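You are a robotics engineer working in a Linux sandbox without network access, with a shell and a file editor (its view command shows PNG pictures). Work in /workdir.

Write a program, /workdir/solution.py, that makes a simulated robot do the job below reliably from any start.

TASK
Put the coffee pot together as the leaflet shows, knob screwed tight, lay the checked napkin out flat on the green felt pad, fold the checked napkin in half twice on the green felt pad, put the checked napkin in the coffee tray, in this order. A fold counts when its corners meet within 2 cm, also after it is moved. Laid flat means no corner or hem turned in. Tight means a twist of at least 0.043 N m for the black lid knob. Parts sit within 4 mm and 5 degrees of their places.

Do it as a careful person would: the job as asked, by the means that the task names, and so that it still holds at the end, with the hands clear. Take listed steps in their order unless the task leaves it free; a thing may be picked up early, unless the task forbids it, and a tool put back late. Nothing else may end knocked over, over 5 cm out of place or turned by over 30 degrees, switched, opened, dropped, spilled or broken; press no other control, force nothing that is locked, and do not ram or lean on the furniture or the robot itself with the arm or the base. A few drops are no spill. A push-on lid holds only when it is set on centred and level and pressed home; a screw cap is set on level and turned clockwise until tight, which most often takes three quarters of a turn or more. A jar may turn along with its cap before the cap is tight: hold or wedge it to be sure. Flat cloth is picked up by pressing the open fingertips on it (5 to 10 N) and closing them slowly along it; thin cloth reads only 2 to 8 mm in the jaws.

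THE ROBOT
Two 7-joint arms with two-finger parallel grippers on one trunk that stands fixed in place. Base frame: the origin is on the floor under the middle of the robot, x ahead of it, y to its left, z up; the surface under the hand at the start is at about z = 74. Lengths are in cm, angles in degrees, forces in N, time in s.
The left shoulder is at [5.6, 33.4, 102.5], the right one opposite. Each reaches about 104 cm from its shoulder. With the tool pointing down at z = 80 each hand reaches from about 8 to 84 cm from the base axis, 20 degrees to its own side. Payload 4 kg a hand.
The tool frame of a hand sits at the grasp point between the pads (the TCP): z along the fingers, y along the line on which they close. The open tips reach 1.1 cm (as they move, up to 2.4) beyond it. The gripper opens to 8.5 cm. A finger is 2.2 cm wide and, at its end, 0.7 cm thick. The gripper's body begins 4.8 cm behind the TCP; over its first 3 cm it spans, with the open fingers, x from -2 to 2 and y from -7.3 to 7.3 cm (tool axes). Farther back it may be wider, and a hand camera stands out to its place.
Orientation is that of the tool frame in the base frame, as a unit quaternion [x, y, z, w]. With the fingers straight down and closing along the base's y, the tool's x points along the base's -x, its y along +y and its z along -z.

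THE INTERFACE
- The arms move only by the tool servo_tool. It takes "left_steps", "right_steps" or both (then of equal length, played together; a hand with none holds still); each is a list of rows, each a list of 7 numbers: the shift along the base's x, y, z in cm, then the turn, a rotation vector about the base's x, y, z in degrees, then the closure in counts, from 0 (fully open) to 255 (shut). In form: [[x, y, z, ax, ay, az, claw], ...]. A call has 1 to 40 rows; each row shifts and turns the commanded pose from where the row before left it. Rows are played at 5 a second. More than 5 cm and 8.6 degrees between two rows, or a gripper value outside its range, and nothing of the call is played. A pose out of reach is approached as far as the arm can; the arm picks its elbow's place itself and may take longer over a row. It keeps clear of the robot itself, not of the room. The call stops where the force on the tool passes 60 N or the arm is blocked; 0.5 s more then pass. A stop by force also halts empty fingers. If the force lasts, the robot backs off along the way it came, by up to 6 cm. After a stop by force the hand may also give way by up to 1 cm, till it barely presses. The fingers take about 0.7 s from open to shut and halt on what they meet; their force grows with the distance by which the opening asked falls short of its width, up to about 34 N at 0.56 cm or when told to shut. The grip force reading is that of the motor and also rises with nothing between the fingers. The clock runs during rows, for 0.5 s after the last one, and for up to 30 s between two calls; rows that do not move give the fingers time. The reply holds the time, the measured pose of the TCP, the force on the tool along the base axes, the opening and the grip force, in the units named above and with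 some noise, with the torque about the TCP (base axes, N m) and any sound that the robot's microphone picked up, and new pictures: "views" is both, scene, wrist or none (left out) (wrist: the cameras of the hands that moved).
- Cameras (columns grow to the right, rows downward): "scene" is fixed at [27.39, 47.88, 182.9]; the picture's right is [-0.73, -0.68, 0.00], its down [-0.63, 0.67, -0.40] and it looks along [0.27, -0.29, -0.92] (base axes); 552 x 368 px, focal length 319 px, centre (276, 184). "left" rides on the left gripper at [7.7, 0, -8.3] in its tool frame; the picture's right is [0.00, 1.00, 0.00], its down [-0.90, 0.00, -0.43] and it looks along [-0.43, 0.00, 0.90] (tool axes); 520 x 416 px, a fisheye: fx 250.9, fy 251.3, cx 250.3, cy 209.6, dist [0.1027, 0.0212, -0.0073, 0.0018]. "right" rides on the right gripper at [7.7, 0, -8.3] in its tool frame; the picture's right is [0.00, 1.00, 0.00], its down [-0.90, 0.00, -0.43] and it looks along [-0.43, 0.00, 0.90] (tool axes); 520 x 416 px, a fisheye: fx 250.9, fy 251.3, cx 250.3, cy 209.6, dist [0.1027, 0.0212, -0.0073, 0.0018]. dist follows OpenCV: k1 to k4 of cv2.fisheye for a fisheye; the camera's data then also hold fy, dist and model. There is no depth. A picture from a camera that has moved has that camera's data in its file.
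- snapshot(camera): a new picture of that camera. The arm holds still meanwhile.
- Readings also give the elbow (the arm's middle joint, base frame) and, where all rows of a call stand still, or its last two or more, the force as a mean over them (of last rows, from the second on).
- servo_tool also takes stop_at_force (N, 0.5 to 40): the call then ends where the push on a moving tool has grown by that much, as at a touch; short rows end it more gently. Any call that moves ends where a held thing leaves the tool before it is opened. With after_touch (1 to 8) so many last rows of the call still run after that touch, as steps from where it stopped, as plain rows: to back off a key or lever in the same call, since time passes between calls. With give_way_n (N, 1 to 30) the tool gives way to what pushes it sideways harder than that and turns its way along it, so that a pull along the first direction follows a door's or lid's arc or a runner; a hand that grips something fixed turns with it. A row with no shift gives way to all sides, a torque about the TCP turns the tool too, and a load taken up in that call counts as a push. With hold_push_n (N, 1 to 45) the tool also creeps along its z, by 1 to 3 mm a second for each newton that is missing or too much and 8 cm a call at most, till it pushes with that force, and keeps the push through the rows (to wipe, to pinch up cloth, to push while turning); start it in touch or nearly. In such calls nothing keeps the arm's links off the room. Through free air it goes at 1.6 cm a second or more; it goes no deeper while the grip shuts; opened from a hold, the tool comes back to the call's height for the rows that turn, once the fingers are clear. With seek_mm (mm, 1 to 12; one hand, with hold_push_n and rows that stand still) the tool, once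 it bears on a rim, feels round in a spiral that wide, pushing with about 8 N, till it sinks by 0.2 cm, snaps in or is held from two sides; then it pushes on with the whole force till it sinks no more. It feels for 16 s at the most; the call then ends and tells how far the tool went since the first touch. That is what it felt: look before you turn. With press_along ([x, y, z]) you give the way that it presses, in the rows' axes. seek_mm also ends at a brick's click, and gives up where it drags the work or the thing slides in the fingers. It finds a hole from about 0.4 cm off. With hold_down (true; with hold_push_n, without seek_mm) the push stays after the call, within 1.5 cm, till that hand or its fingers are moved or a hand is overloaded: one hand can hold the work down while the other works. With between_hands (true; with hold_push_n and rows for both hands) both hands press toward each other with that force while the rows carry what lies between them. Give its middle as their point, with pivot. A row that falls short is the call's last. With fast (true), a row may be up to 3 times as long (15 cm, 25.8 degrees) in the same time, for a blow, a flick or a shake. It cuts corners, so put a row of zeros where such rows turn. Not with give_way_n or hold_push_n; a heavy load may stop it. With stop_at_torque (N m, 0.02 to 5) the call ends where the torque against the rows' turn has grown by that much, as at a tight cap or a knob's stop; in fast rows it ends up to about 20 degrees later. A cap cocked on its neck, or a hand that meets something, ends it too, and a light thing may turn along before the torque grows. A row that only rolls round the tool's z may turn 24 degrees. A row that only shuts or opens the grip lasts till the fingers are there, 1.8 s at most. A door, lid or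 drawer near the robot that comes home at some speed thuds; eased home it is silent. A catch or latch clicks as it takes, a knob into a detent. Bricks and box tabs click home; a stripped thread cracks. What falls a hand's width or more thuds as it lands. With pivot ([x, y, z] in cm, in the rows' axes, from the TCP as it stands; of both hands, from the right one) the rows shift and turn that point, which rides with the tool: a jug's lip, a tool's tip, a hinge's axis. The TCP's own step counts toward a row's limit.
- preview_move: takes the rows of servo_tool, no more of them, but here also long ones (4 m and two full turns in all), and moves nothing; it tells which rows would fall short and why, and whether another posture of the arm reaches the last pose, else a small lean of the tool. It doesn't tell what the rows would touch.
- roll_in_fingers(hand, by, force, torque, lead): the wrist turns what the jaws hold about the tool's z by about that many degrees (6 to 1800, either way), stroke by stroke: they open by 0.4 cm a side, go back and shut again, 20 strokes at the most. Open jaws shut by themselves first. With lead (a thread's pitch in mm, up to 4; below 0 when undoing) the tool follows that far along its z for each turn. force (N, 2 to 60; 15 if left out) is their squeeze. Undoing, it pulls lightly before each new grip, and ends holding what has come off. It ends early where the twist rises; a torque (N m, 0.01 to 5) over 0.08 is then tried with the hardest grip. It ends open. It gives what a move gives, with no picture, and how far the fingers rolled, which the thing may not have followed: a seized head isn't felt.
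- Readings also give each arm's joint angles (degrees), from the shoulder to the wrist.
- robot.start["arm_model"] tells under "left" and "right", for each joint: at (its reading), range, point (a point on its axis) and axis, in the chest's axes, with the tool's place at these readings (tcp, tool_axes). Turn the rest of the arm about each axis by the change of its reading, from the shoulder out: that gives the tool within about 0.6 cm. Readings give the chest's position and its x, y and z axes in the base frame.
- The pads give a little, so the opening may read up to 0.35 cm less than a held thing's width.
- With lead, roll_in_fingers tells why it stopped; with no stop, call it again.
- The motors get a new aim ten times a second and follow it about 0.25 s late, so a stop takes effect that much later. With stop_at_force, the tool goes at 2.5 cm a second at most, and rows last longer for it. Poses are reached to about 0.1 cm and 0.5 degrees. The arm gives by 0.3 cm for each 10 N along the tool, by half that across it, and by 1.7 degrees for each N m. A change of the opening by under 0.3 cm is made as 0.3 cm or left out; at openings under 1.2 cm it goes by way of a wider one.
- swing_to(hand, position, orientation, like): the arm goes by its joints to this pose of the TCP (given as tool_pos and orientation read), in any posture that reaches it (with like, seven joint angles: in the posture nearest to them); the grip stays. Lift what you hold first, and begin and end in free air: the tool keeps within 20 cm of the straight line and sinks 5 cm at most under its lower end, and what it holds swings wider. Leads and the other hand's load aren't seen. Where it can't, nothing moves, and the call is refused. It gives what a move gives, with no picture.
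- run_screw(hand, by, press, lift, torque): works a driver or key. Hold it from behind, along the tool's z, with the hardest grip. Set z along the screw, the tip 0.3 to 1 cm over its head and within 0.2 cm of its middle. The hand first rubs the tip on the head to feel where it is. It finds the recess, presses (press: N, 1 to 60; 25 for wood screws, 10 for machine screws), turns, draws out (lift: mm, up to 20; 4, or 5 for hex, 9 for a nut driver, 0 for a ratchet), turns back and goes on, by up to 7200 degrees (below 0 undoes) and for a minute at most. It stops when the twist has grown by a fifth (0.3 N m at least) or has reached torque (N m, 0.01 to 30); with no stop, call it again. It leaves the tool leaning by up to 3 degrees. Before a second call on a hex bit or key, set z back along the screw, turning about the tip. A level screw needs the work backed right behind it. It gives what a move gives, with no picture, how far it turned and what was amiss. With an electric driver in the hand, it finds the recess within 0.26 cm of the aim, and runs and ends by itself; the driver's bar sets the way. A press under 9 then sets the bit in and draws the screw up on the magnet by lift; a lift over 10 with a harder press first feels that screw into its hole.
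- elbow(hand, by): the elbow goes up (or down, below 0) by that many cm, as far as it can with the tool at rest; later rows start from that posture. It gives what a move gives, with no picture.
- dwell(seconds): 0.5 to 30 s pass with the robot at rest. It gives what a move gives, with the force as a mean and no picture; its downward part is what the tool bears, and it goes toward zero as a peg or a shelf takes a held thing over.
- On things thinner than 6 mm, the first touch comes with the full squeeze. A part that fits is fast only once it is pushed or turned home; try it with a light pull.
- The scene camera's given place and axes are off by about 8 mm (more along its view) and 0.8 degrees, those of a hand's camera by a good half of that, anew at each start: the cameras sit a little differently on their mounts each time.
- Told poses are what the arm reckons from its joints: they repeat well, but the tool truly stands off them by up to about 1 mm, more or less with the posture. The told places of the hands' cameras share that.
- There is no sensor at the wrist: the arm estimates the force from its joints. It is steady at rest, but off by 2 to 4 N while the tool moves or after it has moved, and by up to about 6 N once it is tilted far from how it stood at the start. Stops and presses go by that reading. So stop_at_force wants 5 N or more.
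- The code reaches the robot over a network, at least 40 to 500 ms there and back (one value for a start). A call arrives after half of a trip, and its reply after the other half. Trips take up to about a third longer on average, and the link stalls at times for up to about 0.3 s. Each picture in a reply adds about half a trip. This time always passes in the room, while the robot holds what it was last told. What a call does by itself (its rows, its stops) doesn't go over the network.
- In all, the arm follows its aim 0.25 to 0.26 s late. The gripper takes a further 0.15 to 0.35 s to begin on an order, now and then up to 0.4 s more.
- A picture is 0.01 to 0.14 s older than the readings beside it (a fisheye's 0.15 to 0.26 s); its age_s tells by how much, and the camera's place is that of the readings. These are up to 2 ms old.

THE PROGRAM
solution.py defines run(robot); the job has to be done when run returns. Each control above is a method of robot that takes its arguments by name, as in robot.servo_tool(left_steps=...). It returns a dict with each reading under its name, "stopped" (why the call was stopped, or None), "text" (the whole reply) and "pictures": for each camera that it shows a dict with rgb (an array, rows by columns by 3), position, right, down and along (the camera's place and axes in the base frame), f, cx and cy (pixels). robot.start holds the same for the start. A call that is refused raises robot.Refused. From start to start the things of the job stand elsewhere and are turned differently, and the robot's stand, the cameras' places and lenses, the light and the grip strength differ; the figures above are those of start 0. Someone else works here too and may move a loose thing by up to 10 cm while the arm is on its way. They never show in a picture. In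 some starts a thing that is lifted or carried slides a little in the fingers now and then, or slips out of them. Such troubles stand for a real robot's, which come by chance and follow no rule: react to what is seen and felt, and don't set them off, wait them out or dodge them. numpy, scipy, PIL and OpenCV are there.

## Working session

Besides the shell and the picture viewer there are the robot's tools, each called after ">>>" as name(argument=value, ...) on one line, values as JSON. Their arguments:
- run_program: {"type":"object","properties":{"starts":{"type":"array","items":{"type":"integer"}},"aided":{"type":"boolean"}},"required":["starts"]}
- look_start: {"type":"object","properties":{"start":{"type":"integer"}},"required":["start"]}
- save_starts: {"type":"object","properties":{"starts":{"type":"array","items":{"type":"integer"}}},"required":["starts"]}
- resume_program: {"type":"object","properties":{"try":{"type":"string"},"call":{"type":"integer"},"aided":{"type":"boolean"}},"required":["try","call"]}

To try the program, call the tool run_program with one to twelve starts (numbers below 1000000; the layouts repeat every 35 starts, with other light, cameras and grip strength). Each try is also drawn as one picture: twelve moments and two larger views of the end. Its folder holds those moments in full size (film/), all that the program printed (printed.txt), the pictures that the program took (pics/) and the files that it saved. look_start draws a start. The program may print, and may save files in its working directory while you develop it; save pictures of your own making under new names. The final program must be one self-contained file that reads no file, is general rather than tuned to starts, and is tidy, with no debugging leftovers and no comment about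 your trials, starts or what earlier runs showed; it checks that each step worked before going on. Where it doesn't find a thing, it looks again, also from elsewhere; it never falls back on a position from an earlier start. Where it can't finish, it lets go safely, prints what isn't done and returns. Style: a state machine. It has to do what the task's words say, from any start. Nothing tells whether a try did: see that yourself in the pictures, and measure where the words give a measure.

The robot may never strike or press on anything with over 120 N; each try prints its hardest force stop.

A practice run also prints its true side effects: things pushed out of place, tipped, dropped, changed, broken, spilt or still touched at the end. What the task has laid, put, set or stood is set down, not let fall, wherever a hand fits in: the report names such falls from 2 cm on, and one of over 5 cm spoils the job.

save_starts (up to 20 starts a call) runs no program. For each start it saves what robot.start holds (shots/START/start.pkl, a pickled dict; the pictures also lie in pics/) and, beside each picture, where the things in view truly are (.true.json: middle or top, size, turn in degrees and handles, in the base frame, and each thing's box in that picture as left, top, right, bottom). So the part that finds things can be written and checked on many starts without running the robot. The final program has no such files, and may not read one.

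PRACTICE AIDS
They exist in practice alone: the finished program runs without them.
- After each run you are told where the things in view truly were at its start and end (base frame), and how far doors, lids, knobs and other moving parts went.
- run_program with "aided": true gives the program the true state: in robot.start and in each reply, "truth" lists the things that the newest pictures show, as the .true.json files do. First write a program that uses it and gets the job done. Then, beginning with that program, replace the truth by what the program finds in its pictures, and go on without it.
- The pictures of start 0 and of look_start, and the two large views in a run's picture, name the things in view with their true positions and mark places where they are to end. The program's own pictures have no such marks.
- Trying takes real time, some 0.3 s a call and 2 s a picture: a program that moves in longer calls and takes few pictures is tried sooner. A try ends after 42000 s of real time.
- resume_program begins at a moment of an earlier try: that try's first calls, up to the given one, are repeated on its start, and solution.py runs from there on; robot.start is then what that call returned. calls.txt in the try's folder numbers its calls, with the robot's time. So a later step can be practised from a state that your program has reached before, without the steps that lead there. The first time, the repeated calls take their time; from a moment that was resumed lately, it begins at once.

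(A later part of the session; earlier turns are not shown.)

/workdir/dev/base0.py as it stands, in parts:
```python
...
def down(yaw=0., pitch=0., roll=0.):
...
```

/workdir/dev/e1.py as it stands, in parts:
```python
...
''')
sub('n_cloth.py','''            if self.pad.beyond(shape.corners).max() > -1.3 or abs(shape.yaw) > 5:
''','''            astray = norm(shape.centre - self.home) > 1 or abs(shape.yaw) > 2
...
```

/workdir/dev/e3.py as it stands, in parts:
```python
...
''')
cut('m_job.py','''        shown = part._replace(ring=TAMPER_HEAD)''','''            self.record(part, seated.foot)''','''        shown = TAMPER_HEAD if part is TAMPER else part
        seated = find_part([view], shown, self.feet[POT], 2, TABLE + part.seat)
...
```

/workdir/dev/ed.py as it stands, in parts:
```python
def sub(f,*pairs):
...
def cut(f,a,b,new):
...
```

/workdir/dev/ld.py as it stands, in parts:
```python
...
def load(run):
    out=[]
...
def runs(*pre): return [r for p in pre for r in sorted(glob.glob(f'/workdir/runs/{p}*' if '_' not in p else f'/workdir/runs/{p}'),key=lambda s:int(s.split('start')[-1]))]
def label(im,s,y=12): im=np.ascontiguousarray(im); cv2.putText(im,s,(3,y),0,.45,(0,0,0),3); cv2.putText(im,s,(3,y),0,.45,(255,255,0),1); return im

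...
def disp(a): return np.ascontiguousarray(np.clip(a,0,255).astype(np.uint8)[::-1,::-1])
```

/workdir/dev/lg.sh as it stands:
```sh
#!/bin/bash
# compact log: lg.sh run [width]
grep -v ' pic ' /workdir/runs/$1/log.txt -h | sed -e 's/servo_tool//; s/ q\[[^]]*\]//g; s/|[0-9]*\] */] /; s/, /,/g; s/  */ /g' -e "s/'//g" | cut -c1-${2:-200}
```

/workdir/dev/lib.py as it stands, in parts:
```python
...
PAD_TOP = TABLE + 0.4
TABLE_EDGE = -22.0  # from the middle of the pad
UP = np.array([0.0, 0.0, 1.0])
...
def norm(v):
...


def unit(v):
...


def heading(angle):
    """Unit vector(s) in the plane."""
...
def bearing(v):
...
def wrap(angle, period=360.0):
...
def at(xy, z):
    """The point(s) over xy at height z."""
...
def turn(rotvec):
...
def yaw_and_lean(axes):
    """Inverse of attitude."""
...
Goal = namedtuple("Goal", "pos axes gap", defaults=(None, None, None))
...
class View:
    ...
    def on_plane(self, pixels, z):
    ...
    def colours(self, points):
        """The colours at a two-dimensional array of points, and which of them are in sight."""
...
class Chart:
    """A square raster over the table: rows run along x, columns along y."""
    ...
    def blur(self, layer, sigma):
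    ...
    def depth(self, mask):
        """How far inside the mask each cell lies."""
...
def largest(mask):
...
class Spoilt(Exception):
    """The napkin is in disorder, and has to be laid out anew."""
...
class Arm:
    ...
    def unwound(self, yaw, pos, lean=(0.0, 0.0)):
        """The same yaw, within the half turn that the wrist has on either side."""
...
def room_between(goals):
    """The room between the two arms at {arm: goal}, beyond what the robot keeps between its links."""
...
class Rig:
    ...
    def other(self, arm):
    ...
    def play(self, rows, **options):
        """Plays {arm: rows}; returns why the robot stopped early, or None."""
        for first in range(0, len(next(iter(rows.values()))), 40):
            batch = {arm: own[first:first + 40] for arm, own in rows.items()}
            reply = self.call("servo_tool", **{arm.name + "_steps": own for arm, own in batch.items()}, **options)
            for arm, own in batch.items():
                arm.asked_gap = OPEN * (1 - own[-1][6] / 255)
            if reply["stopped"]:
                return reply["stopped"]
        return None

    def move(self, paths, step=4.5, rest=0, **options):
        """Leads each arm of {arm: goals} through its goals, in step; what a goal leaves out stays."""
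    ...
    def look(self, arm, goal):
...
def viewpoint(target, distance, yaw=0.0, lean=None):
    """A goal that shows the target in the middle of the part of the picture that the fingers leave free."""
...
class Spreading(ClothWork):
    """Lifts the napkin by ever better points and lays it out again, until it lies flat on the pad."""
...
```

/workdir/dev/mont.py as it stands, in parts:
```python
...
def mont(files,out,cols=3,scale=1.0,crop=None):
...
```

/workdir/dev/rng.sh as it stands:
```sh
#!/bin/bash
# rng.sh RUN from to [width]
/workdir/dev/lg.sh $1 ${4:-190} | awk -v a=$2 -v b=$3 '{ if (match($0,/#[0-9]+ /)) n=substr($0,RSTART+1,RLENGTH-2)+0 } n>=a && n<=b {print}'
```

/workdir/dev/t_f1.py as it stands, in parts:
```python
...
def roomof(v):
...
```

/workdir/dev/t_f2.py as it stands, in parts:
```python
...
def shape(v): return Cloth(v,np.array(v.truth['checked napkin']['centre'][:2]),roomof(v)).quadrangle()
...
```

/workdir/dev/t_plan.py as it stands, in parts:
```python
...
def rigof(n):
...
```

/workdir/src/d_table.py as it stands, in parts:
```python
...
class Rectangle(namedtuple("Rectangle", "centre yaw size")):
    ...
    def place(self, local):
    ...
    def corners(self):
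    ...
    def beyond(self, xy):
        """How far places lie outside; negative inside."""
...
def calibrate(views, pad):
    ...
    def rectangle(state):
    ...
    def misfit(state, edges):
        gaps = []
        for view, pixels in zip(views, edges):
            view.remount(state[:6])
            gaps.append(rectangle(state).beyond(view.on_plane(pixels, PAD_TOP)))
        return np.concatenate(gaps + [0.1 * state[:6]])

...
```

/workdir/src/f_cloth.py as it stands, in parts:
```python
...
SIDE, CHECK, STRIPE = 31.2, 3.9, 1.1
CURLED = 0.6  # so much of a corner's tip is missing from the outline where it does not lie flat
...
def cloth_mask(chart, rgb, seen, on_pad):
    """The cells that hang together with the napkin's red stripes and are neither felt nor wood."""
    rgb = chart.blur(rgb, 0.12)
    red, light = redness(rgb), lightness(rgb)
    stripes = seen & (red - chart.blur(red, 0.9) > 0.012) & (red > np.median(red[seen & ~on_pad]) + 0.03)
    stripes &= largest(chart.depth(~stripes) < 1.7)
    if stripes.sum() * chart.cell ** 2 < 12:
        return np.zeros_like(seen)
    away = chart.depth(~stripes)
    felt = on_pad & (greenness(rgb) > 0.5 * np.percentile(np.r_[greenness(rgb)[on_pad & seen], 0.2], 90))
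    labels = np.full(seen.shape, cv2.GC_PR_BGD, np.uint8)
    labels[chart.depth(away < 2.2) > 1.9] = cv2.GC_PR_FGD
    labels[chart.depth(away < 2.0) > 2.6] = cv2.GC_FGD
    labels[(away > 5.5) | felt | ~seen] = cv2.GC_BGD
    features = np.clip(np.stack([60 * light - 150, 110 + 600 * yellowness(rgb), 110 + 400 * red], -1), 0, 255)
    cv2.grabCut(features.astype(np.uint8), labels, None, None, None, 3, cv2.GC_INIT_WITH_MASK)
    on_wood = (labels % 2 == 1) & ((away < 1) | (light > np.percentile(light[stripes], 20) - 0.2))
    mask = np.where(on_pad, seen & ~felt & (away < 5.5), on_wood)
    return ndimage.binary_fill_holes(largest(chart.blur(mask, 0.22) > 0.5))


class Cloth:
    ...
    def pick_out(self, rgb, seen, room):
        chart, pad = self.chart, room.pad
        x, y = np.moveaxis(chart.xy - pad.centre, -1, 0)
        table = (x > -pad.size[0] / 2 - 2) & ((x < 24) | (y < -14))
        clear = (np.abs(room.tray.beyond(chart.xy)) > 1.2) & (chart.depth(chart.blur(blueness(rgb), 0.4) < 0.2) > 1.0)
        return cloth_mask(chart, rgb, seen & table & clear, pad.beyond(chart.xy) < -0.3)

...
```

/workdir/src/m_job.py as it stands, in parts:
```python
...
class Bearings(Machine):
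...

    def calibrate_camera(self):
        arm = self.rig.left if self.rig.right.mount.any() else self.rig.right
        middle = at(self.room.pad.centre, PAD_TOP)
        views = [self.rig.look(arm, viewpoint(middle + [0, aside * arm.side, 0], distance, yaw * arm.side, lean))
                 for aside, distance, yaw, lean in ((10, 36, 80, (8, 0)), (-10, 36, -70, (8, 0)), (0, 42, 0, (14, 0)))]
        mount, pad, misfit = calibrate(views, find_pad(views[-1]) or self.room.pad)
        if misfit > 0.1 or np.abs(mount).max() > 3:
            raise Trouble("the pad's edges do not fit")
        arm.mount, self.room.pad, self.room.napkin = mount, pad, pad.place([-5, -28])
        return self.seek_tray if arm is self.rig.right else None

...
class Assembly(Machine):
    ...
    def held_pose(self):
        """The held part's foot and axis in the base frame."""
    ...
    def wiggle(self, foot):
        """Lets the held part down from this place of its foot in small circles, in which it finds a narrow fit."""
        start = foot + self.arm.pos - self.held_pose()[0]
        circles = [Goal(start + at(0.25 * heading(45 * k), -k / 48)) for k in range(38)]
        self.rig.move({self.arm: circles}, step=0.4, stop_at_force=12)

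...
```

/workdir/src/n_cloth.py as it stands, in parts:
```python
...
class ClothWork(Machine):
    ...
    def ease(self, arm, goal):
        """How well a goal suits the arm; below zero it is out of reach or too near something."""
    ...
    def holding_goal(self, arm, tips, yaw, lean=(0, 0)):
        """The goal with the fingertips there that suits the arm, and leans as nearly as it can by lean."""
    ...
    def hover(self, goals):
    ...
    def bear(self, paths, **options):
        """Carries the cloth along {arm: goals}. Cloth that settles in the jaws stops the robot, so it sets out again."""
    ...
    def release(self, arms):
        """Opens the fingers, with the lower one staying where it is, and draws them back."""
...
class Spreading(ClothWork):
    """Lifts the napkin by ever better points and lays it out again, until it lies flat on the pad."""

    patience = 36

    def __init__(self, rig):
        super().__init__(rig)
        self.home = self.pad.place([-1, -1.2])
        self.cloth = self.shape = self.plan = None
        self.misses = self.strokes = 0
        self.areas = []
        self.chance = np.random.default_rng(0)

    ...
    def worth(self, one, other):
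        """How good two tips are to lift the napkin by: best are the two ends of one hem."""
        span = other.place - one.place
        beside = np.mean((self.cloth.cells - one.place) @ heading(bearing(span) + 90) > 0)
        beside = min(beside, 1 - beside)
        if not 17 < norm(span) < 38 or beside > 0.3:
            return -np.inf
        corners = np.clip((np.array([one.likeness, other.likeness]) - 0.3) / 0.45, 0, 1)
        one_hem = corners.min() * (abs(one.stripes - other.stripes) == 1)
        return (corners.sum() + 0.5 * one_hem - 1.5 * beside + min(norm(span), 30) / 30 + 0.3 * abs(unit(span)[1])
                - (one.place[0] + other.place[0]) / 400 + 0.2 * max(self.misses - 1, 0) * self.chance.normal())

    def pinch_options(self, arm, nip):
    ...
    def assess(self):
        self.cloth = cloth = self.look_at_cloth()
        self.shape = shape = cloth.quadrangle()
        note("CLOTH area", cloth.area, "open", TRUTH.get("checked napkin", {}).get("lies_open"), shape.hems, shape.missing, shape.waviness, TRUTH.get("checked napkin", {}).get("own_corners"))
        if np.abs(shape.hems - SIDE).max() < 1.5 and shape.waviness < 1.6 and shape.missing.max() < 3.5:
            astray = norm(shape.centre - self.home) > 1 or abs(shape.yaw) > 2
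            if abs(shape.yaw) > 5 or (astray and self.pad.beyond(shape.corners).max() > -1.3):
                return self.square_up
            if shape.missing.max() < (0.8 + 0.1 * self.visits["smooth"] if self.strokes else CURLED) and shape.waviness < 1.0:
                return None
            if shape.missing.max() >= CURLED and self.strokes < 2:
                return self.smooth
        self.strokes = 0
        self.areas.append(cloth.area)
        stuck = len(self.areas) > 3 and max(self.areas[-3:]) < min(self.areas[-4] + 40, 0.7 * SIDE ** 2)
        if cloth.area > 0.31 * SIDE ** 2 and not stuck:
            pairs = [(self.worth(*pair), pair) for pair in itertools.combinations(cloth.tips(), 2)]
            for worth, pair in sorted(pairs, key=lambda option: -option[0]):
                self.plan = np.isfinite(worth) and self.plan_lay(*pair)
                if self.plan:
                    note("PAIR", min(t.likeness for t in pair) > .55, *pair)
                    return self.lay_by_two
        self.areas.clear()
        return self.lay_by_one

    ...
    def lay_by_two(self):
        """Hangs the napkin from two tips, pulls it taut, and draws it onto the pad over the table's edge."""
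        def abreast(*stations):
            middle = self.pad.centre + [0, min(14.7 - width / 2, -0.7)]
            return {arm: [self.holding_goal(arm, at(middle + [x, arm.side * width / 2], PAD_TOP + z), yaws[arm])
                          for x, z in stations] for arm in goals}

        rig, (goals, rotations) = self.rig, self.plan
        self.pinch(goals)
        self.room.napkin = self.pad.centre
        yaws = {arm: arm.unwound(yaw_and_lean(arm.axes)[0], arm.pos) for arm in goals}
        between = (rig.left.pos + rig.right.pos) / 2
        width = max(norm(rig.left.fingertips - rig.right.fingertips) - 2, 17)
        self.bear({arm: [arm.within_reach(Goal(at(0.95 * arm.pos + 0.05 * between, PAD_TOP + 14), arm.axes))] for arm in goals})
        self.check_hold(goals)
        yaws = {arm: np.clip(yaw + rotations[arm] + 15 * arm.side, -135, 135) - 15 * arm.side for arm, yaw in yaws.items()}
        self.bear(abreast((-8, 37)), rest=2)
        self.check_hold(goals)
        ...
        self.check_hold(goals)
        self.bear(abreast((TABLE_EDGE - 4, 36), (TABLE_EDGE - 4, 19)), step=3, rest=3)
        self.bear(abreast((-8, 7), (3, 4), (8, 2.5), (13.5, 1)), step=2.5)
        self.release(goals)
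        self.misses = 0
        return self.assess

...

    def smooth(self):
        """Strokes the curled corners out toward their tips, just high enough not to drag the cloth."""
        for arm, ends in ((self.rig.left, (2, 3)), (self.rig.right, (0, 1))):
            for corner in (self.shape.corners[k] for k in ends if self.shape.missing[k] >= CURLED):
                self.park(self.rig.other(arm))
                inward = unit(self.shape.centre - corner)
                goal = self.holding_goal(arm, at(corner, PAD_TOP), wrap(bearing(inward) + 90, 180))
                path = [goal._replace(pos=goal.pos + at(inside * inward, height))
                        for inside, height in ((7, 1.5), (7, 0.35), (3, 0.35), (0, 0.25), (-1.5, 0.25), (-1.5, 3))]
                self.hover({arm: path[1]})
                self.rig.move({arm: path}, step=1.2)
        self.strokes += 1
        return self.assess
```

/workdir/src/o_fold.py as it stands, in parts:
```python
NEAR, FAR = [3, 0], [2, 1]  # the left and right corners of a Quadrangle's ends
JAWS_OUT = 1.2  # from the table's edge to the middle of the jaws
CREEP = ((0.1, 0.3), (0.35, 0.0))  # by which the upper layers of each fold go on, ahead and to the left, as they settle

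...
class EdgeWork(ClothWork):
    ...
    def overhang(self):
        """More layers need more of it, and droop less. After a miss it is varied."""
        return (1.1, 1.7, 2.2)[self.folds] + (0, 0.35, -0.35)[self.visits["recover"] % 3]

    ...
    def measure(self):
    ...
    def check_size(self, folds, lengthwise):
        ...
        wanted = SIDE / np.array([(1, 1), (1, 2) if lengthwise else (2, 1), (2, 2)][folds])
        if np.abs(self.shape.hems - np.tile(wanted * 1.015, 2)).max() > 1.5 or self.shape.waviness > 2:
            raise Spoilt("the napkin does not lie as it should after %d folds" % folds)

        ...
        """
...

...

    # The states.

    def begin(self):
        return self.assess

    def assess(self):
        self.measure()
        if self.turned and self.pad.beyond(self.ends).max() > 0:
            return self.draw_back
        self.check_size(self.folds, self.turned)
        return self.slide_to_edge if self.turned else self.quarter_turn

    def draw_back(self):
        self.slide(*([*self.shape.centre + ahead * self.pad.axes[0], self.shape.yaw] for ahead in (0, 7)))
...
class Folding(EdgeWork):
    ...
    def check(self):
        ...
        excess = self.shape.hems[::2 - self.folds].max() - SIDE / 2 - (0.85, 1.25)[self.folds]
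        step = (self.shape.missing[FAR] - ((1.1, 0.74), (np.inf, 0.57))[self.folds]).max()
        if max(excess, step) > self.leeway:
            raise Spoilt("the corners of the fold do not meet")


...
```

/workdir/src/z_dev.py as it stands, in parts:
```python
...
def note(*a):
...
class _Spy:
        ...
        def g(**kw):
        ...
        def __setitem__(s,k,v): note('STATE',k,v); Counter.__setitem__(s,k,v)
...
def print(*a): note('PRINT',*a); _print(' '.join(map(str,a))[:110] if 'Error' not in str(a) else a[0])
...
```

```bash
cd /workdir; for s in 158 159 175 176 177 178 180 184; do dev/lg.sh 103_start$s 400 | awk -v s=$s '/STATE lay_by_two/{n=0;p="";st="";pl=""} /\] #/{n++; last=$0} /pinched/{p=$3" v"$5} /STRETCH/{st=$3} /\] plan/{pl0=$3" "$4} /PAIR/{good=$3} /PRINT lay_by_two/{gsub(/ T[-0-9.]*| E[-0-9]*|stops so far.*|, /,"",last); print s,good,pl0,"n"n,p,st,substr($0,index($0,"two:")+9,14),substr(last,1,175)}'; done
```

```text
158 True 0.28 True n9 [0.24,0.08] v0  fingers do not [626] #248 |l [50.03,27.92,113.72] F[-0.8,-0.8,-1.0] g0.24 |r [50.04,0.93,113.75] F[-0.6,0.6,-0.1] g0.0 
159 True 90.82 True n6 [0.15,0.0] v0  fingers do not [518] #217 |l [72.95,21.67,79.61] F[1.4,-1.3,-0.9] g0.15 |r [43.25,21.4,79.82] F[-2.3,-0.6,-1.7] g0.0 
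175 True -11.42 True n8 [0.07,0.21] v0  fingers do not [516] #203 |l [50.14,27.83,113.77] F[1.3,-1.8,2.1] g0.0 |r [50.12,1.2,113.64] F[-0.8,0.5,-0.8] g0.21 
175 False 53.01 True n17 [0.16,0.16] v0 27.17 move fell shor [1930] #638 |l [71.66,26.11,78.31] F[2.0,-0.1,1.9] g2.76 |r [71.18,1.12,78.92] F[-0.1,0.4,-0.5] g2.76 
175 False -27.10 True n6 [0.16,0.0] v0  fingers do not [2437] #799 |l [44.81,25.92,79.46] F[0.3,0.2,1.1] g0.16 |r [56.93,1.64,79.1] F[1.3,-0.7,-0.8] g0.0 
176 True -4.11 False n6 [0.19,0.0] v0  fingers do not [816] #310 |l [53.88,28.34,79.61] F[-0.7,-1.0,0.9] g0.19 |r [55.94,-0.87,79.58] F[1.3,0.8,-1.9] g0.0 
176 False 17.98 True n7 [0.19,0.0] v0  fingers do not [978] #367 |l [52.52,30.42,79.62] F[0.2,0.1,1.2] g0.19 |r [44.13,4.13,79.64] F[-1.4,2.6,-2.6] g0.0 
177 True -2.68 True n6 [0.21,0.0] v0  fingers do not [463] #209 |l [48.95,24.13,79.18] F[-0.1,0.4,-3.5] g0.21 |r [50.54,-6.05,79.2] F[3.3,0.5,-0.6] g0.0 
178 True 86.39 True n6 [0.15,0.0] v0  fingers do not [483] #199 |l [72.05,12.27,78.96] F[1.6,0.2,0.2] g0.15 |r [42.84,10.03,79.36] F[0.9,-0.8,-0.2] g0.0 
178 True 87.58 True n6 [0.15,0.0] v1  fingers do not [522] #215 |l [74.16,12.84,78.78] F[0.1,1.1,1.0] g0.15 |r [43.85,11.6,79.35] F[3.3,0.3,0.1] g0.0 
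178 True 82.02 True n6 [0.2,0.0] v2  fingers do not [560] #231 |l [73.52,16.18,79.02] F[-0.1,1.0,-0.7] g0.2 |r [43.82,10.74,79.31] F[2.8,-0.8,1.0] g0.0 
178 True 86.58 True n12 [0.2,0.15] v0 29.42 move fell shor [736] #283 |l [70.11,9.78,77.61] F[5.0,-25.6,-2.4] g0.15 |r [71.01,-12.35,77.99] F[-3.6,22.8,1.5] g0.15 
178 False -79.43 True n6 [0.0,0.28] v1  fingers do not [791] #300 |l [45.58,-1.72,79.37] F[0.6,-0.6,-1.4] g0.0 |r [64.2,-6.32,79.25] F[1.1,-1.0,-0.2] g0.28 
178 True 88.36 True n12 [0.15,0.15] v0 30.68 move fell shor [1398] #492 |l [70.05,10.83,77.8] F[7.0,-26.6,-0.9] g0.05 |r [70.91,-13.05,78.03] F[-5.1,24.1,4.2] g0.15 
178 True -100.48 True n6 [0.0,0.25] v0  fingers do not [1504] #524 |l [44.48,-12.31,79.21] F[0.0,-1.1,0.0] g0.0 |r [72.81,-8.01,79.52] F[2.2,-1.2,0.8] g0.25 
180 False 46.44 True n14 [0.16,0.16] v0 27.84 move fell shor [523] #229 |l [64.88,16.67,81.39] F[-0.3,-1.5,1.5] g0.16 |r [66.03,-9.21,80.75] F[1.0,1.5,1.7] g0.16 
180 True 0.00 True n6 [0.0,0.19] v1  fingers do not [579] #248 |l [43.03,18.18,79.02] F[0.9,0.3,0.7] g0.0 |r [42.2,-11.38,78.93] F[1.0,-0.6,0.5] g0.19 
184 True 7.67 True n9 [0.24,0.15] v0 33.62 fingers do not [645] #244 {stop_at_force: 7} |r [49.99,-15.46,113.77] F[0.3,0.2,0.6] g0.15 STOP stopped in row 16 (left hand): the held thing left the tool; the commanded pose is now the sto
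184 False 8.25 True n9 [0.24,0.2] v0 32.54 fingers do not [839] #301 {stop_at_force: 7} |r [50.06,-14.62,113.77] F[-0.3,0.5,-0.5] g0.04 STOP stopped in row 17 (right hand): the force on the tool changed by as much as was asked; the s
184 False 41.79 True n6 [0.15,0.0] v0  fingers do not [1039] #358 |l [73.75,21.06,79.53] F[-0.7,0.8,-1.2] g0.15 |r [54.28,-0.84,79.52] F[1.3,0.5,-0.1] g0.0 
184 False -8.05 False n1   lear way for t [1256] #420 |r [58.05,-7.18,82.59] F[0.2,0.7,-0.4] g4.55 
184 False -9.32 False n9 [0.15,0.29] v0 31.34 fingers do not [1370] #455 {stop_at_force: 7} |r [49.95,-13.82,113.72] F[-0.6,0.2,0.3] g0.0 STOP stopped in row 14 (right hand): the held thing left the tool; the commanded pose is now th st
184 False -20.21 False n14 [0.2,0.15] v0 27.58 move fell shor [1482] #492 |l [65.07,16.8,79.8] F[-1.4,-2.1,0.6] g0.2 |r [65.95,-8.97,79.29] F[0.3,2.7,0.8] g0.15 
184 True 0.59 False n9 [0.15,0.35] v0 31.36 fingers do not [1965] #639 {stop_at_force: 7} |r [50.06,-14.13,114.06] F[1.2,0.5,1.5] g0.0 STOP stopped in row 16 (right hand): the held thing left the tool; the commanded pose is now th sto
184 False 32.92 True n10 [0.97,0.2] v0 35.60 fingers do not [2069] #670 {stop_at_force: 7} |r [49.98,-24.01,113.75] F[-0.1,1.1,0.5] g0.0 STOP stopped in row 11 (right hand): the held thing left the tool; the commanded pose is now th st
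184 True -0.54 False n9 [0.11,0.84] v0 32.39 fingers do not [2577] #824 {stop_at_force: 7} |r [49.99,-14.48,113.77] F[0.8,1.1,0.7] g0.0 STOP stopped in row 16 (right hand): the force on the tool changed by as much as was asked; the sto
184 False 9.56 True n6 [0.0,0.29] v0  fingers do not [2688] #861 |l [53.69,21.5,79.78] F[1.6,-0.6,0.3] g0.0 |r [50.35,-5.16,79.52] F[0.4,1.4,2.0] g0.29 
184 True 73.36 True n14 [0.2,0.11] v0 27.39 move fell shor [2811] #900 |l [64.81,16.74,79.82] F[-0.6,-1.7,-0.3] g0.2 |r [65.97,-8.93,79.33] F[0.6,3.2,0.7] g0.11 
```

```bash
cd /workdir; grep -h "#27[89] \|#28[0-3] " runs/103_start178/log.txt | sed 's/|[0-9]*\] */] /; s/, /,/g; s/servo_tool//' | cut -c1-420;  grep -h "#49[0-2] " runs/103_start184/log.txt | sed 's/|[0-9]*\] */] /; s/, /,/g; s/servo_tool//' | cut -c1-520; grep -h "^ *28[23]\b" runs/103_start178/calls.txt | cut -c1-300
```

```text
[708] #278   |l [72.23,10.32,88.5] F[1.6,-0.6,1.8] T-0.3 g0.2 q[16,68,-10,20,6,93,16] E23 |r [45.08,8.43,88.49] F[0.9,-1.0,0.1] T0.18 g0.15 q[33,38,-24,88,25,46,-18] E-19  
[713] #279   |l [50.04,12.54,113.71] F[0.4,-1.3,-0.4] T-0.29 g0.2 q[36,25,20,59,-8,98,-138] E23 |r [49.94,-13.57,113.58] F[2.0,0.0,1.9] T-0.05 g0.15 q[7,26,-30,59,13,97,22] E-31  
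[716] #280  {'stop_at_force': 7} |r [49.92,-17.22,113.65] F[0.7,0.9,-0.3] T0.06 g0.15 q[2,24,-32,63,13,96,26] E-33 STOP stopped in row 12 (right hand): the force on the tool changed by as much as was asked; the stopped in row 12 (right hand): the force on the tool changed by as much as was asked; the commanded pose now lies on the row's line,as far along as the tool got
[720] #281   |l [31.97,14.04,95.83] F[-1.1,-2.0,0.4] T-0.27 g0.2 q[47,8,13,116,-2,57,-153] E29 |r [31.93,-14.93,95.8] F[0.5,-1.1,2.4] T0.11 g0.15 q[4,10,-35,115,7,57,12] E-33  
[730] #282   |l [67.87,11.88,78.75] F[0.3,-10.6,-1.1] T-0.22 g0.2 q[33,67,-5,52,44,74,-5] E12 |r [68.43,-14.14,78.56] F[-0.6,6.2,1.2] T0.19 g0.15 q[7,63,-24,54,22,67,28] E-29  
[736] #283   |l [70.11,9.78,77.61] F[5.0,-25.6,-2.4] T0.13 g0.15 q[29,67,-21,68,77,68,156] E15 |r [71.01,-12.35,77.99] F[-3.6,22.8,1.5] T0.43 g0.15 q[9,68,-24,42,21,72,31] E-27  
[1479] #490   |l [64.98,16.86,79.8] F[-0.5,-1.6,-0.7] T-0.17 g0.2 q[39,68,32,49,-1,80,-139] E9 |r [65.96,-8.88,79.26] F[1.3,2.4,-0.1] T0.22 g0.15 q[14,61,-21,56,20,66,7] E-25  
[1480] #491   |l [65.07,16.81,79.79] F[-0.7,-2.9,0.2] T-0.02 g0.2 q[39,69,32,48,0,80,-139] E8 |r [65.98,-8.93,79.31] F[1.3,3.3,-0.6] T0.22 g0.15 q[14,61,-21,56,20,66,7] E-25  
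[1482] #492   |l [65.07,16.8,79.8] F[-1.4,-2.1,0.6] T-0.11 g0.2 q[39,69,32,48,0,80,-139] E8 |r [65.95,-8.97,79.29] F[0.3,2.7,0.8] T0.06 g0.15 q[16,61,-15,55,14,66,10] E-24  
282 730.2 s servo_tool
283 735.9 s servo_tool
```

```bash
cd /workdir/dev; cat > t_mv.py <<'E'
import pickle,glob,sys,numpy as np
for p in sys.argv[1:]:
  for f in sorted(glob.glob(f'/workdir/runs/{p}*/log.pkl')):
    L=pickle.load(open(f,'rb')); last={}
    for d in L:
        for n in('blue enamel pot','coffee tray','green felt pad'):
            t=d['truth'].get(n)
            if not t: continue
            s=np.r_[t.get('top',t.get('centre'))[:2],t['yaw']/10]
            if n in last and np.abs(s-last[n][0]).max()>.25: print(f.split('/')[-2],n,np.round(s-last[n][0],1),last[n][1],d['call'],d['tag'][:50])
            last[n]=s,d['call']
E
python3 t_mv.py 102 103
```

```text
102_start142 blue enamel pot [-0.1 -0.3 -0.1] 31 34 take<draw_pot<run<run
102_start142 blue enamel pot [-1.8 -0.4  0. ] 34 40 look<look_down_on<measure_pot<run
103_start177 blue enamel pot [-0.1 -0.3 -0.1] 31 34 take<draw_pot<run<run
103_start177 blue enamel pot [-1.8 -0.4  0.1] 34 40 look<look_down_on<measure_pot<run
103_start184 blue enamel pot [0.  0.1 0.3] 78 86 look<look_down_on<inspect<run
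103_start184 coffee tray [ 0.7 -1.   0. ] 368 384 look<view_napkin<look_at_cloth<assess
103_start184 coffee tray [ 0.1 -0.3  0.1] 394 409 look<view_napkin<look_at_cloth<assess
```

```bash
cd /workdir; dev/rng.sh 103_start184 369 384 | cut -c1-200 | sed 's/stops so far.*//'; cd dev; cat > t_v3.py <<'E'
from t_v1 import *
V=[v for v in load('../runs/'+sys.argv[1]) if 'assess' in v.tag]
a,b=map(int,sys.argv[2:4]); ims=[]
for v in V:
    if a<=v.call<=b:
        ch=Chart(roomof(v).pad.centre+[3,-5],31,1/4); ims.append(label(disp(v.colours(at(ch.xy,74.5))[0]),str(v.call)))
mont(ims,'o.png',6,1)
E
python3 t_v3.py 103_start184 180 560
```

```text
[1069] #369 |r [53.69,-0.44,82.53] F[0.8,0.3,0.5] T0.29 g4.95 E-27 
[1074] #370 |l [65.63,20.28,82.71] F[0.8,0.6,-0.2] T-0.08 g4.95 E28 
[1076] #371 |l [65.55,20.09,76.78] F[-1.2,0.3,0.5] T0.09 g4.95 E27 |r [53.64,-0.37,76.61] F[0.9,0.9,1.3] T0.18 g4.95 E-26 
[1080] #372 {hold_push_n: 7} |l [65.67,20.13,77.01] F[-3.3,0.2,7.7] T-0.07 g1.61 E27 |r [53.8,-0.22,76.91] F[2.2,0.7,6.1] T0.22 g1.61 E-27 
[1082] #373 {hold_push_n: 7} |l [65.81,20.18,77.06] F[-1.7,0.6,1.3] T0.01 g0.2 E27 |r [53.77,-0.23,76.96] F[0.5,0.7,0.4] T0.18 g0.77 E-27 STOP stopped in row 4 (right hand): the held thing l
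[1084] #374 |l [65.68,20.16,79.69] F[-2.3,0.3,0.1] T-0.02 g0.15 E28 |r [53.65,-0.36,79.48] F[1.2,0.1,-0.1] T0.05 g0.2 E-27 
[1084] pinched [0.15,0.2] variant 1
[1086] #375 |l [65.32,19.67,88.41] F[-1.6,1.1,1.2] T-0.1 g0.15 E28 |r [53.9,0.17,88.45] F[1.2,1.3,0.2] T0.18 g0.2 E-27 
[1089] #376 |l [49.94,15.65,113.76] F[-0.7,1.3,0.1] T-0.04 g0.15 E33 |r [49.92,-6.57,113.78] F[0.3,0.2,0.3] T0.21 g0.2 E-29 
[1098] #377 {stop_at_force: 7} |r [49.93,-22.48,113.74] F[0.2,3.3,0.1] T0.03 g0.2 E-38 
[1101] #378 {stop_at_force: 7} |r [49.88,-25.11,113.84] F[0.5,8.1,0.2] T0.38 g0.2 E-39 STOP stopped in row 10 (right hand): the force on the tool changed by as much as was asked; the stopped
[1101] STRETCH 35.60 [-2.4 -5.6 0.4] [0.5 8.1 0.2]
[1105] #379 |l [31.92,20.27,95.79] F[-0.9,0.4,-1.3] T0.0 g0.15 E34 |r [31.99,-15.27,95.73] F[0.4,1.4,-0.6] T0.21 g0.2 E-35 
[1111] #380 |l [71.42,19.08,77.98] F[-1.5,0.6,-2.6] T-0.19 g0.15 E20 |r [71.47,-15.07,77.67] F[0.1,0.4,0.5] T0.1 g0.2 E-30 
[1114] #381 |l [71.26,17.37,85.1] F[-0.4,1.0,-1.0] T-0.05 g2.75 E19 |r [71.42,-14.98,85.29] F[1.1,0.5,-0.6] T0.14 g2.79 E-30 
[1114] STATE assess 13
[1120] #382 |l [47.97,41.32,108.02] F[1.6,-1.2,2.3] T0.15 g8.51 E34 
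[1124] #383 |r [51.91,5.29,106.91] F[1.9,0.2,-0.4] T0.27 g8.47 E-19 
[1124] CLOTH area 477.56 open 0.48 [22.14 35.05 20. 34.55] [10.29 0.35 0.86 12.33] 8.98 [[74.9,19.1,76.6],[54.0,-1.8,74.5],[69.9,-16.6,75.6],[52.4,5.0,75.1]]
[1124] STATE lay_by_one 5
[1124] ONE Tip(place=array([52.13768413, 5.32043786]),inward=-9.867953908732828,likeness=0.0,stripes=0)
```

```bash
cd /workdir/dev; cat > t_off.py <<'E'
from ld import *
N=['filter chamber','coffee tamper','water sieve','enamel lid','black lid knob']
for r in runs(*sys.argv[1:]):
    L=pickle.load(open(r+'/log.pkl','rb')); T=L[-1]['truth']; p=T['blue enamel pot']; ax=np.array(p['centre'][:2])+.3*heading(p['yaw'])
    print(r[-12:],*[np.round((np.array(T[n]['centre'][:2])-ax),1) for n in N], [T[n]['tilt'] for n in N])
print(p)
E
python3 t_off.py 103 102
```

```text
103_start158 [0.1 0. ] [0.3 0.1] [ 0.1 -0.1] [0.2 0. ] [0.2 0. ] [0, 0, 0, 0, 0]
103_start159 [0.  0.2] [0.  0.3] [-0.1  0.2] [-0.1  0.3] [-0.1  0.3] [0, 0, 0, 0, 0]
103_start175 [ 0.1 -0. ] [ 0.2 -0.1] [ 0.2 -0. ] [ 0.2 -0.1] [ 0.2 -0.1] [0, 0, 0, 0, 0]
103_start176 [0. 0.] [ 0.2 -0.1] [0.2 0. ] [ 0.1 -0.1] [ 0.1 -0.1] [0, 0, 0, 0, 0]
103_start177 [-0.1  0.1] [0.  0.2] [0.1 0.1] [ 0. -0.] [ 0. -0.] [0, 0, 0, 0, 0]
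103_start178 [ 0.  -0.1] [ 0.1 -0.3] [ 0.1 -0.2] [ 0.1 -0.3] [ 0.1 -0.3] [0, 0, 0, 0, 0]
103_start179 [ 0.  -0.2] [ 0.1 -0.5] [-18.6  20.4] [-18.5   3.5] [-2.4 13.5] [0, 0, 0, 0, 0]
103_start180 [ 0.  -0.1] [ 0.1 -0.3] [ 0.1 -0.3] [ 0.  -0.3] [ 0.  -0.3] [0, 0, 0, 0, 0]
103_start181 [ 0.  -0.2] [-0.1 -0.3] [-0.1 -0.2] [-0.1 -0.2] [-0.1 -0.2] [0, 0, 0, 0, 0]
103_start182 [ 0.  -0.2] [ 0.1 -0.4] [ 0.1 -0.2] [ 0.  -0.2] [ 0.  -0.2] [0, 0, 0, 0, 0]
103_start183 [ 0.  -0.1] [ 0.  -0.3] [-0.1 -0.3] [-0.1 -0.2] [-0.1 -0.2] [0, 0, 0, 0, 0]
103_start184 [-0.1 -0.1] [ 0.  -0.3] [ 0.  -0.2] [-0.1 -0.1] [-0.1 -0.1] [0, 0, 0, 0, 0]
102_start142 [ 0.  -0.1] [ 0.  -0.1] [ 0.1 -0. ] [ 0.2 -0. ] [ 0.2 -0. ] [0, 0, 0, 0, 0]
102_start147 [ 0.  -0.2] [ 0.1 -0.3] [ 0.2 -0.2] [ 0.2 -0.2] [ 0.2 -0.2] [0, 0, 0, 0, 0]
102_start148 [-0.1  0.1] [-0.1  0. ] [-0.1  0. ] [0.  0.1] [0.  0.1] [0, 0, 0, 0, 0]
102_start149 [-0.1  0. ] [0. 0.] [ 0.1 -0.1] [ 0.  -0.1] [ 0.  -0.1] [0, 0, 0, 0, 0]
102_start150 [ 0.1 -0. ] [ 0.3 -0.2] [ 0.2 -0.1] [ 0.2 -0.2] [ 0.2 -0.2] [0, 0, 0, 0, 0]
102_start151 [ 0.  -0.1] [ 0.1 -0.2] [ 0.1 -0.2] [ 0.  -0.1] [ 0.  -0.1] [0, 0, 0, 0, 0]
102_start152 [ 0.  -0.1] [ 0.2 -0.2] [ 0.1 -0.1] [ 0.  -0.1] [ 0.  -0.1] [0, 0, 0, 0, 0]
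102_start153 [ 0.  -0.1] [ 0. -0.] [ 0. -0.] [ 0.  -0.1] [ 0.  -0.1] [0, 0, 0, 0, 0]
102_start154 [-0.1 -0.1] [ 0.  -0.2] [ 0.1 -0.1] [ 0.  -0.1] [ 0.  -0.1] [0, 0, 0, 0, 0]
102_start155 [-0. -0.] [-0.  -0.1] [ 0.1 -0.1] [-0. -0.] [-0. -0.] [0, 0, 0, 0, 0]
102_start156 [-0.  -0.1] [-0.1 -0.3] [ 0.1 -0.1] [ 0.1 -0.2] [ 0.1 -0.2] [0, 0, 0, 0, 0]
102_start157 [-0.  0.] [-0.  -0.1] [ 0.1 -0.1] [-0.  0.] [-0.  0.] [0, 0, 0, 0, 0]
{'name': 'blue enamel pot', 'centre': [65.5, 30.0, 80.0], 'size': [19.3, 11.0, 12.0], 'yaw': -178.0, 'tilt': 0, 'foot_top_z': [74.0, 86.0]}
```

```bash
cd /workdir/dev; cat > t_in.py <<'E'
import re,glob,sys,numpy as np
np.set_printoptions(precision=2,suppress=True)
A=lambda m: np.array([float(x) for x in m.split()])
for key in ['inspect filter chamber','inspect tamper','inspect water sieve','inspect lid','inspect knob','held filter chamber','held tamper','held water sieve','held lid','below']:
    R=np.array([np.concatenate([A(m)[:2] for m in re.findall(r'\[([-\d. ]+)\]',l)]) for p in sys.argv[1:] for f in glob.glob(f'../runs/{p}_*/log.txt') if '179' not in f for l in open(f) if '] '+key in l and 'None' not in l])
    print(key.ljust(24),len(R),R.mean(0),R.std(0))
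E
python3 t_in.py 102 103; cd ..; dev/lg.sh 103_start182 150 | awk '/held tamper/{f=1} f; /inspect tamper/{exit}' | sed 's/stops so far.*//'; dev/lg.sh 103_start182 150 | grep "sight pot\|below" | head -3
```

```text
inspect filter chamber   24 [-0.04  0.01 -0.04 -0.03] [0.07 0.1  0.07 0.12]
inspect tamper           23 [ 0.08 -0.03 -0.03 -0.01] [0.06 0.09 0.08 0.12]
inspect water sieve      23 [-0.06 -0.08 -0.04 -0.03] [0.09 0.12 0.06 0.12]
inspect lid              26 [-0.01 -0.07 -0.02 -0.04] [0.05 0.21 0.07 0.12]
inspect knob             24 [ 0.05 -0.11 -0.03 -0.05] [0.09 0.12 0.07 0.12]
held filter chamber      24 [-0.01  0.04] [0.09 0.11]
held tamper              23 [-0.11 -0.01] [0.05 0.05]
held water sieve         25 [-0.    0.04] [0.08 0.07]
held lid                 26 [-0.01 -0.02] [0.06 0.05]
below                    121 [-0.   -0.03] [0.04 0.07]
[110] held tamper 1.56 nominal [-0.12 0.03 0.05 0. ]
[110] STATE seat 1
[112] #57 |l [68.86,39.76,100.96] F[0.7,0.8,-1.1] T0.0 g1.56 E36 
[118] #58 {stop_at_force: 7} |l [68.82,39.79,92.86] F[1.5,0.1,0.3] T0.07 g1.56 E35 
[126] #59 {stop_at_force: 12} |l [68.65,39.68,92.13] F[-0.5,0.3,-0.2] T0.07 g1.56 E35 
[128] #60 {stop_at_force: 7} |l [68.69,39.77,91.46] F[0.8,0.8,0.5] T0.03 g1.56 E35 
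[128] short 0.03
[129] #61 |l [68.69,39.77,91.43] F[0.7,0.4,0.8] T0.04 g2.96 E35 
[131] #62 |l [68.68,39.82,96.93] F[0.4,0.3,-0.1] T-0.05 g2.96 E35 
[131] STATE inspect 1
[133] #63 |l [63.24,39.11,105.71] F[-0.1,0.7,0.1] T-0.13 g8.53 E34 
[133] inspect tamper [ 0.13 -0.1 11. ] 0.85 ERR [ 0.04 -0.12 0.05 0. ]
[67] sight pot [68.67 39.86 74. ] 0.57
[84] below [ 0.06 -0.15 0. ] 0.50
[110] below [ 0.01 -0.03 0. ] 0.58
```

```bash
cd /workdir; python3 - <<'E'
import sys; sys.path.insert(0,'/workdir/dev')
from ed import *
sub('m_job.py','''    def calibrate_camera(self):
        arm =''','''    def calibrate_camera(self):
        """Looks from far and from near, which tells a shift of the camera from a tilt."""
        arm =''',
'''        views = [self.rig.look(arm, viewpoint(middle + [0, aside * arm.side, 0], distance, yaw * arm.side, lean))
                 for aside, distance, yaw, lean in ((10, 36, 80, (8, 0)), (-10, 36, -70, (8, 0)), (0, 42, 0, (14, 0)))]
''','''        looks = (0, 10, 36, 80, 8), (-16, 0, 17, 80, 0), (-16, 0, 17, -90, 0), (0, -10, 36, -70, 8), (0, 0, 42, 0, 14)
        views = [self.rig.look(arm, viewpoint(middle + [ahead, aside * arm.side, 0], distance, yaw * arm.side, (lean, 0)))
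                 for ahead, aside, distance, yaw, lean in looks]
''',
'''        """Lets the held part down from this place of its foot in small circles, in which it finds a narrow fit."""
        start = foot + self.arm.pos - self.held_pose()[0]
        circles = [Goal(start + at(0.25 * heading(45 * k), -k / 48)) for k in range(38)]
''','''        """Lets the held part down from this place of its foot in small circles, wider at each try, in which it finds a narrow fit."""
        start, radius = foot + self.arm.pos - self.held_pose()[0], np.interp(self.visits["seat"], [1, 4], [0.25, 0.55])
        circles = [Goal(start + at(radius * heading(45 * k), -k / 48)) for k in range(38)]
''')
sub('d_table.py','''            gaps.append(rectangle(state).beyond(view.on_plane(pixels, PAD_TOP)))
''','''            points = view.on_plane(pixels, PAD_TOP)
            sharpness = 35 * (view.origin[2] - PAD_TOP) / norm(points - view.origin) ** 2
            gaps.append(sharpness * rectangle(state).beyond(points))
''')
sub('f_cloth.py','''    mask = np.where(on_pad, seen & ~felt & (away < 5.5), on_wood)
    return ndimage.binary_fill_holes(largest(chart.blur(mask, 0.22) > 0.5))
''','''    mask = chart.blur(np.where(on_pad, seen & ~felt & (away < 5.5), on_wood), 0.22) > 0.5
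    no_sliver = chart.depth(chart.depth(mask) < 0.5) < 1.0
    return ndimage.binary_fill_holes(largest(mask & no_sliver))
''','pad.beyond(chart.xy) < -0.3)','pad.beyond(chart.xy) < -0.6)')
sub('o_fold.py','(0.35, 0.0))','(0.7, 0.35))',
'''        step = (self.shape.missing[FAR] - ((1.1, 0.74), (np.inf, 0.57))[self.folds]).max()
''','''        step = self.shape.missing[FAR[self.folds:]].max() - (1.15, 0.57)[self.folds]
''','* 1.015, 2)).max() > 1.5','* 1.015, 2)).max() > 2',
'''        return self.assess

    def assess(self):
        self.measure()''','''        return self.assess

    def recover(self):
        following = super().recover()
        if self.visits["recover"] > 2:
            raise Spoilt("the napkin's end cannot be taken")
        return following

    def assess(self):
        self.measure()''','(0, 0.35, -0.35)[self.visits["recover"] % 3]','(0, 0.35, -0.35)[self.visits["recover"]]')
sub('n_cloth.py','patience = 36','patience = 48',
'''        self.misses = self.strokes = 0
''','''        self.misses = self.strokes = 0
        self.laid = False
''',
'''        """How good two tips are to lift the napkin by: best are the two ends of one hem."""
''','''        """How good two tips are to lift the napkin by.

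        Best are the two ends of one hem. Where a last flaw persists, those that have trailed so far take their turn.
        """
''',
'''        return (corners.sum() + 0.5 * one_hem - 1.5 * beside + min(norm(span), 30) / 30 + 0.3 * abs(unit(span)[1])
                - (one.place[0] + other.place[0]) / 400 + 0.2 * max(self.misses - 1, 0) * self.chance.normal())
''','''        persists = sum(area > 0.8 * SIDE ** 2 for area in self.areas) > 2
        return (corners.sum() + 0.5 * one_hem - 1.5 * beside + min(norm(span), 30) / 30 + 0.3 * abs(unit(span)[1])
                - (one.place[0] + other.place[0]) / (20 if persists else 400) + 0.2 * max(self.misses - 1, 0) * self.chance.normal())
''',
'''    # The states.

    def begin(self):
        return self.assess
''','''    def abreast(self, yaws, width, *stations, shift=(0, 0)):
        """Paths that take the hands, turned to {arm: yaw} and so wide apart, through the stations (ahead on the pad, height)."""
        middle = self.pad.centre + [0, min(14.7 - width / 2, -0.7)] + shift
        return {arm: [self.holding_goal(arm, at(middle + [x, arm.side * width / 2], PAD_TOP + z), yaw) for x, z in stations]
                for arm, yaw in yaws.items()}

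    def laying_paths(self, yaws, width):
        """Paths across the pad, shifted where the hands need more room to pass the pot, the tray or each other."""
        options = []
        for shift in sorted(itertools.product((0, -4, -8, -12), (0, -2, -5, 3)), key=norm):
            paths = self.abreast(yaws, width, (-8, 7), (3, 4), (8, 2.5), (13.5, 1), shift=shift)
            rooms = [room_between(dict(zip(paths, goals))) for goals in zip(*paths.values())]
            rooms += [self.ease(arm, goal._replace(gap=2.8)) for arm, path in paths.items() for goal in path]
            options.append((min(rooms), paths))
            if min(rooms) > 0:
                break
        note("LANE", shift, np.array([option[0] for option in options]), np.array(list(yaws.values())))
        return max(options, key=lambda option: option[0])[1]

    # The states.

    def begin(self):
        self.laid = False
        return self.assess
''',
'''        if np.abs(shape.hems - SIDE).max() < 1.5 and''','''        if self.laid and np.abs(shape.hems - SIDE).max() < 1.5 and''',
'(0.8 + 0.1 * self.visits["smooth"] if','(0.8 + 0.1 * min(self.visits["smooth"], 5) if',
'''        def abreast(*stations):
            middle = self.pad.centre + [0, min(14.7 - width / 2, -0.7)]
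            return {arm: [self.holding_goal(arm, at(middle + [x, arm.side * width / 2], PAD_TOP + z), yaws[arm])
                          for x, z in stations] for arm in goals}

''','',
'self.bear(abreast((-8, 37))','self.bear(self.abreast(yaws, width, (-8, 37))',
'self.bear(abreast((TABLE_EDGE - 4, 36)','self.bear(self.abreast(yaws, width, (TABLE_EDGE - 4, 36)',
'''self.bear(abreast((-8, 7), (3, 4), (8, 2.5), (13.5, 1)), step=2.5)
        self.release(goals)
        self.misses = 0
''','''self.bear(self.laying_paths(yaws, width), step=2.5)
        self.release(goals)
        self.misses, self.laid = 0, True
''')
cut('n_cloth.py','    def smooth(self):',None,'''    def smooth(self):
        """Strokes the curled corners out toward their tips, while the other hand holds the napkin down."""
        for arm, ends in ((self.rig.left, (2, 3)), (self.rig.right, (0, 1))):
            holder = self.rig.other(arm)
            for corner in (self.shape.corners[k] for k in ends if self.shape.missing[k] >= CURLED):
                inward = unit(self.shape.centre - corner)
                goal = self.holding_goal(arm, at(corner, PAD_TOP), wrap(bearing(inward) + 90, 180))
                press = self.holding_goal(holder, at(self.shape.centre + 14 * inward, PAD_TOP - 0.2), 0, (0, -12 * holder.side))
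                stations = (7, 1.5), (7, 0.35), (3, 0.35), (0, 0.25), (-1.5, 0.25), (-1.5, 3)
                paths = {arm: [goal._replace(pos=goal.pos + at(inside * inward, height)) for inside, height in stations],
                         holder: [press._replace(pos=press.pos + height * UP) for _, height in stations]}
                self.hover({hand: path[1] for hand, path in paths.items()})
                self.rig.move(paths, step=1.2)
        self.strokes += 1
        return self.assess
''')
E
dev/mk.sh dev/x_cloth.py; cat dev/t_plan.py | head -30; cat dev/res.sh; cat dev/x2.py
```

```text
2213 solution.py
from ld import *
import pickle,json
class FR:
    def __init__(s,n): s.start=pickle.load(open(f'/workdir/shots/{n}/start.pkl','rb'))
def rigof(n):
    rig=Rig(FR(n)); T={}
    for f in glob.glob(f'/workdir/shots/{n}/pics/*.true.json'):
        j=json.load(open(f)); j=j['things'] if isinstance(j,dict) else j
        for a in j: T[a['name']]=a
    r=rig.room; r.pad=Rectangle(np.array(T['green felt pad']['top'][:2]),0,np.array([39,38.5])); t=T['coffee tray']; r.tray=Rectangle(np.array(t.get('top',t.get('centre'))[:2]),t['yaw'],TRAY_SIZE)
    t=T.get('blue enamel pot') or dict(centre=r.pad.centre+[7,25],yaw=0); c=np.array(t['centre'][:2])
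    r.posts['pot']=[(c,5.5,86.),(c,4.6,94),(c,1.5,97)]+[(c+o*heading(t['yaw']),1.5,86.) for o in(-8.7,-6.5,6.5,8.7)]
    return rig
if __name__=='__main__':
  for n in range(0,20,2):
    rig=rigof(n); M=ClothWork(rig); L,R=rig.arms; p=rig.room.pad.centre
    near,far=p+[-14,-16.6],p+[1.6,-16.6]
    W=Nip(far+1.5*heading(135),225,6.2,0,(-2,)); out=[]
    for nip in (Nip(near+2*heading(45),135,6),Nip(near+[1.5,2.5],90,3.5),Nip(near+[1,1.6],0,4)):
        g=M.pinch_goals({L:nip,R:W}); out.append(g and ([np.round(np.r_[yaw_and_lean(x.axes)]).astype(int).tolist() for x in g.values()],round(float(M.apart(g)),1)))
    print(n,p,out)
#!/bin/bash
# res.sh RUN file... : dev build for resume_program from RUN
r=$1; shift
{ echo; echo -n "KEPT="; grep -h KEEP /workdir/runs/$r/log.txt | tail -1 | sed 's/.*KEEP //'; cat <<'P'
def restored(robot):
    rig=Rig(robot); K=KEPT
    rig.room.pad,rig.room.tray=(Rectangle(np.array(K[k][0]),K[k][1],np.array(K[k][2])) for k in('pad','tray'))
    for a,m in zip(rig.arms,K['mounts']): a.mount=np.array(m)
    rig.room.posts={k:[(np.array(p[0]),p[1],p[2]) for p in v] for k,v in K['posts'].items()}
    rig.room.napkin=rig.room.pad.place([-5,-4]); keep(rig); return rig
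P
} > /tmp/kept.py; /workdir/dev/mk.sh /tmp/kept.py "$@"

def run(robot):
    rig=restored(robot); F=Folding(rig,1); F.ends=np.array([[34.8,-3.65],[34.83,-19.43]])
    far = F.ends + (F.overhang - 1 + 20.9) * F.pad.axes[0]
    for k,(st,step) in enumerate(ARC):
        F.bear(F.over_piece(far,*st),step=step,rest=2)
        if st[-1][0]<10: far=np.array([[57.01,-4.37],[56.62,-19.85]])
        rig.tag='trial'; rig.picture(rig.right); c=NAP(); note('TRIAL',st[-1],c,TRUTH['checked napkin']['corners'])
    F.release(F.hands); shot(rig,rig.right,'out'); note('TRIAL',TRUTH['checked napkin']['corners'])
ARC=[([(21.4, 5, 20, 60), (20.9, 17, 70, 75), (17, 15.2, 90, 75), (13, 13.8, 102, 75),(9.5,12.3,114,75),(8,11.4,140,60)],1.5),([(6,9.7,127,75)],1),([(3.3, 6.6, 140, 72),(1.6, 4.2, 152, 66),(0, 1.2, 172, 56)],1)]
```

```bash
cd /workdir/dev; cat > t_ln.py <<'E'
from t_plan import *
import time
last=[0]
builtins.note=lambda *a: last.__setitem__(0,a)
for n in (3,9,5,7,8,18):
    rig=rigof(n); M=Spreading(rig); L,R=rig.arms; out=[]; t=time.time()
    for yl,yr,w in ((-45,45,29.5),(120,45,29),(-45,-120,29),(120,-120,29),(-150,150,29),(60,-60,22),(-45,45,35),(-45,45,17)):
        Y={L:yl,R:yr}; P=M.laying_paths(Y,w); P0=M.abreast(Y,w,(-8,37),(-26,36),(-26,19))
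        wr=any(abs(a.unwound(Y[a],g.pos,yaw_and_lean(g.axes)[1])-Y[a])>30 for a in P for g in P[a]+P0[a])
        out.append(f"{last[0][1][0]},{last[0][1][1]}:{last[0][2].max():.1f}L{max(norm(yaw_and_lean(g.axes)[1]) for g in P[L]):.0f}{'W' if wr else ''}")
    print(n,rig.room.pad.centre,*out,'%.0fs'%(time.time()-t),flush=True)
E
timeout 590 python3 t_ln.py
```

```text
3 [58.   0.3] 0,0:1.8L12 -4,0:0.5L48W 0,0:2.0L12 -4,0:0.5L48W 0,0:1.7L24 0,0:0.5L24 -4,0:1.9L24 -12,-5:-1.6L0 6s
9 [58.   5.3] 0,0:0.9L24 0,-2:0.0L48W 0,0:1.6L24 0,-2:0.4L48W -8,0:1.7L24 0,-2:0.1L12 -12,0:1.8L24 -12,-5:-1.6L0 9s
5 [63.   5.3] 0,0:1.2L24 -4,-2:0.5L48W 0,0:1.4L24 -4,-2:0.5L48W 0,0:0.5L24 0,-2:0.1L12 0,0:0.8L24 -12,-5:-1.6L0 6s
7 [58.  15.3] 0,0:1.7L24 -8,0:0.5L24 0,0:1.9L24 -4,-2:1.7L24 0,0:1.6L24 0,0:0.7L24 -12,0:1.4L12 -12,-5:-1.6L0 9s
8 [58.  -4.7] 0,0:1.9L12 0,0:1.4L36W 0,0:2.0L12 0,0:1.4L36W 0,0:2.0L12 0,0:1.7L12 0,0:1.7L12 -12,-5:-1.6L12 5s
18 [58.  15.3] 0,0:1.7L24 0,-2:0.5L24 0,0:1.8L24 0,-2:0.5L24 0,0:1.7L24 0,-2:2.0L12 0,0:1.6L24 -12,-5:-1.6L0 5s
```

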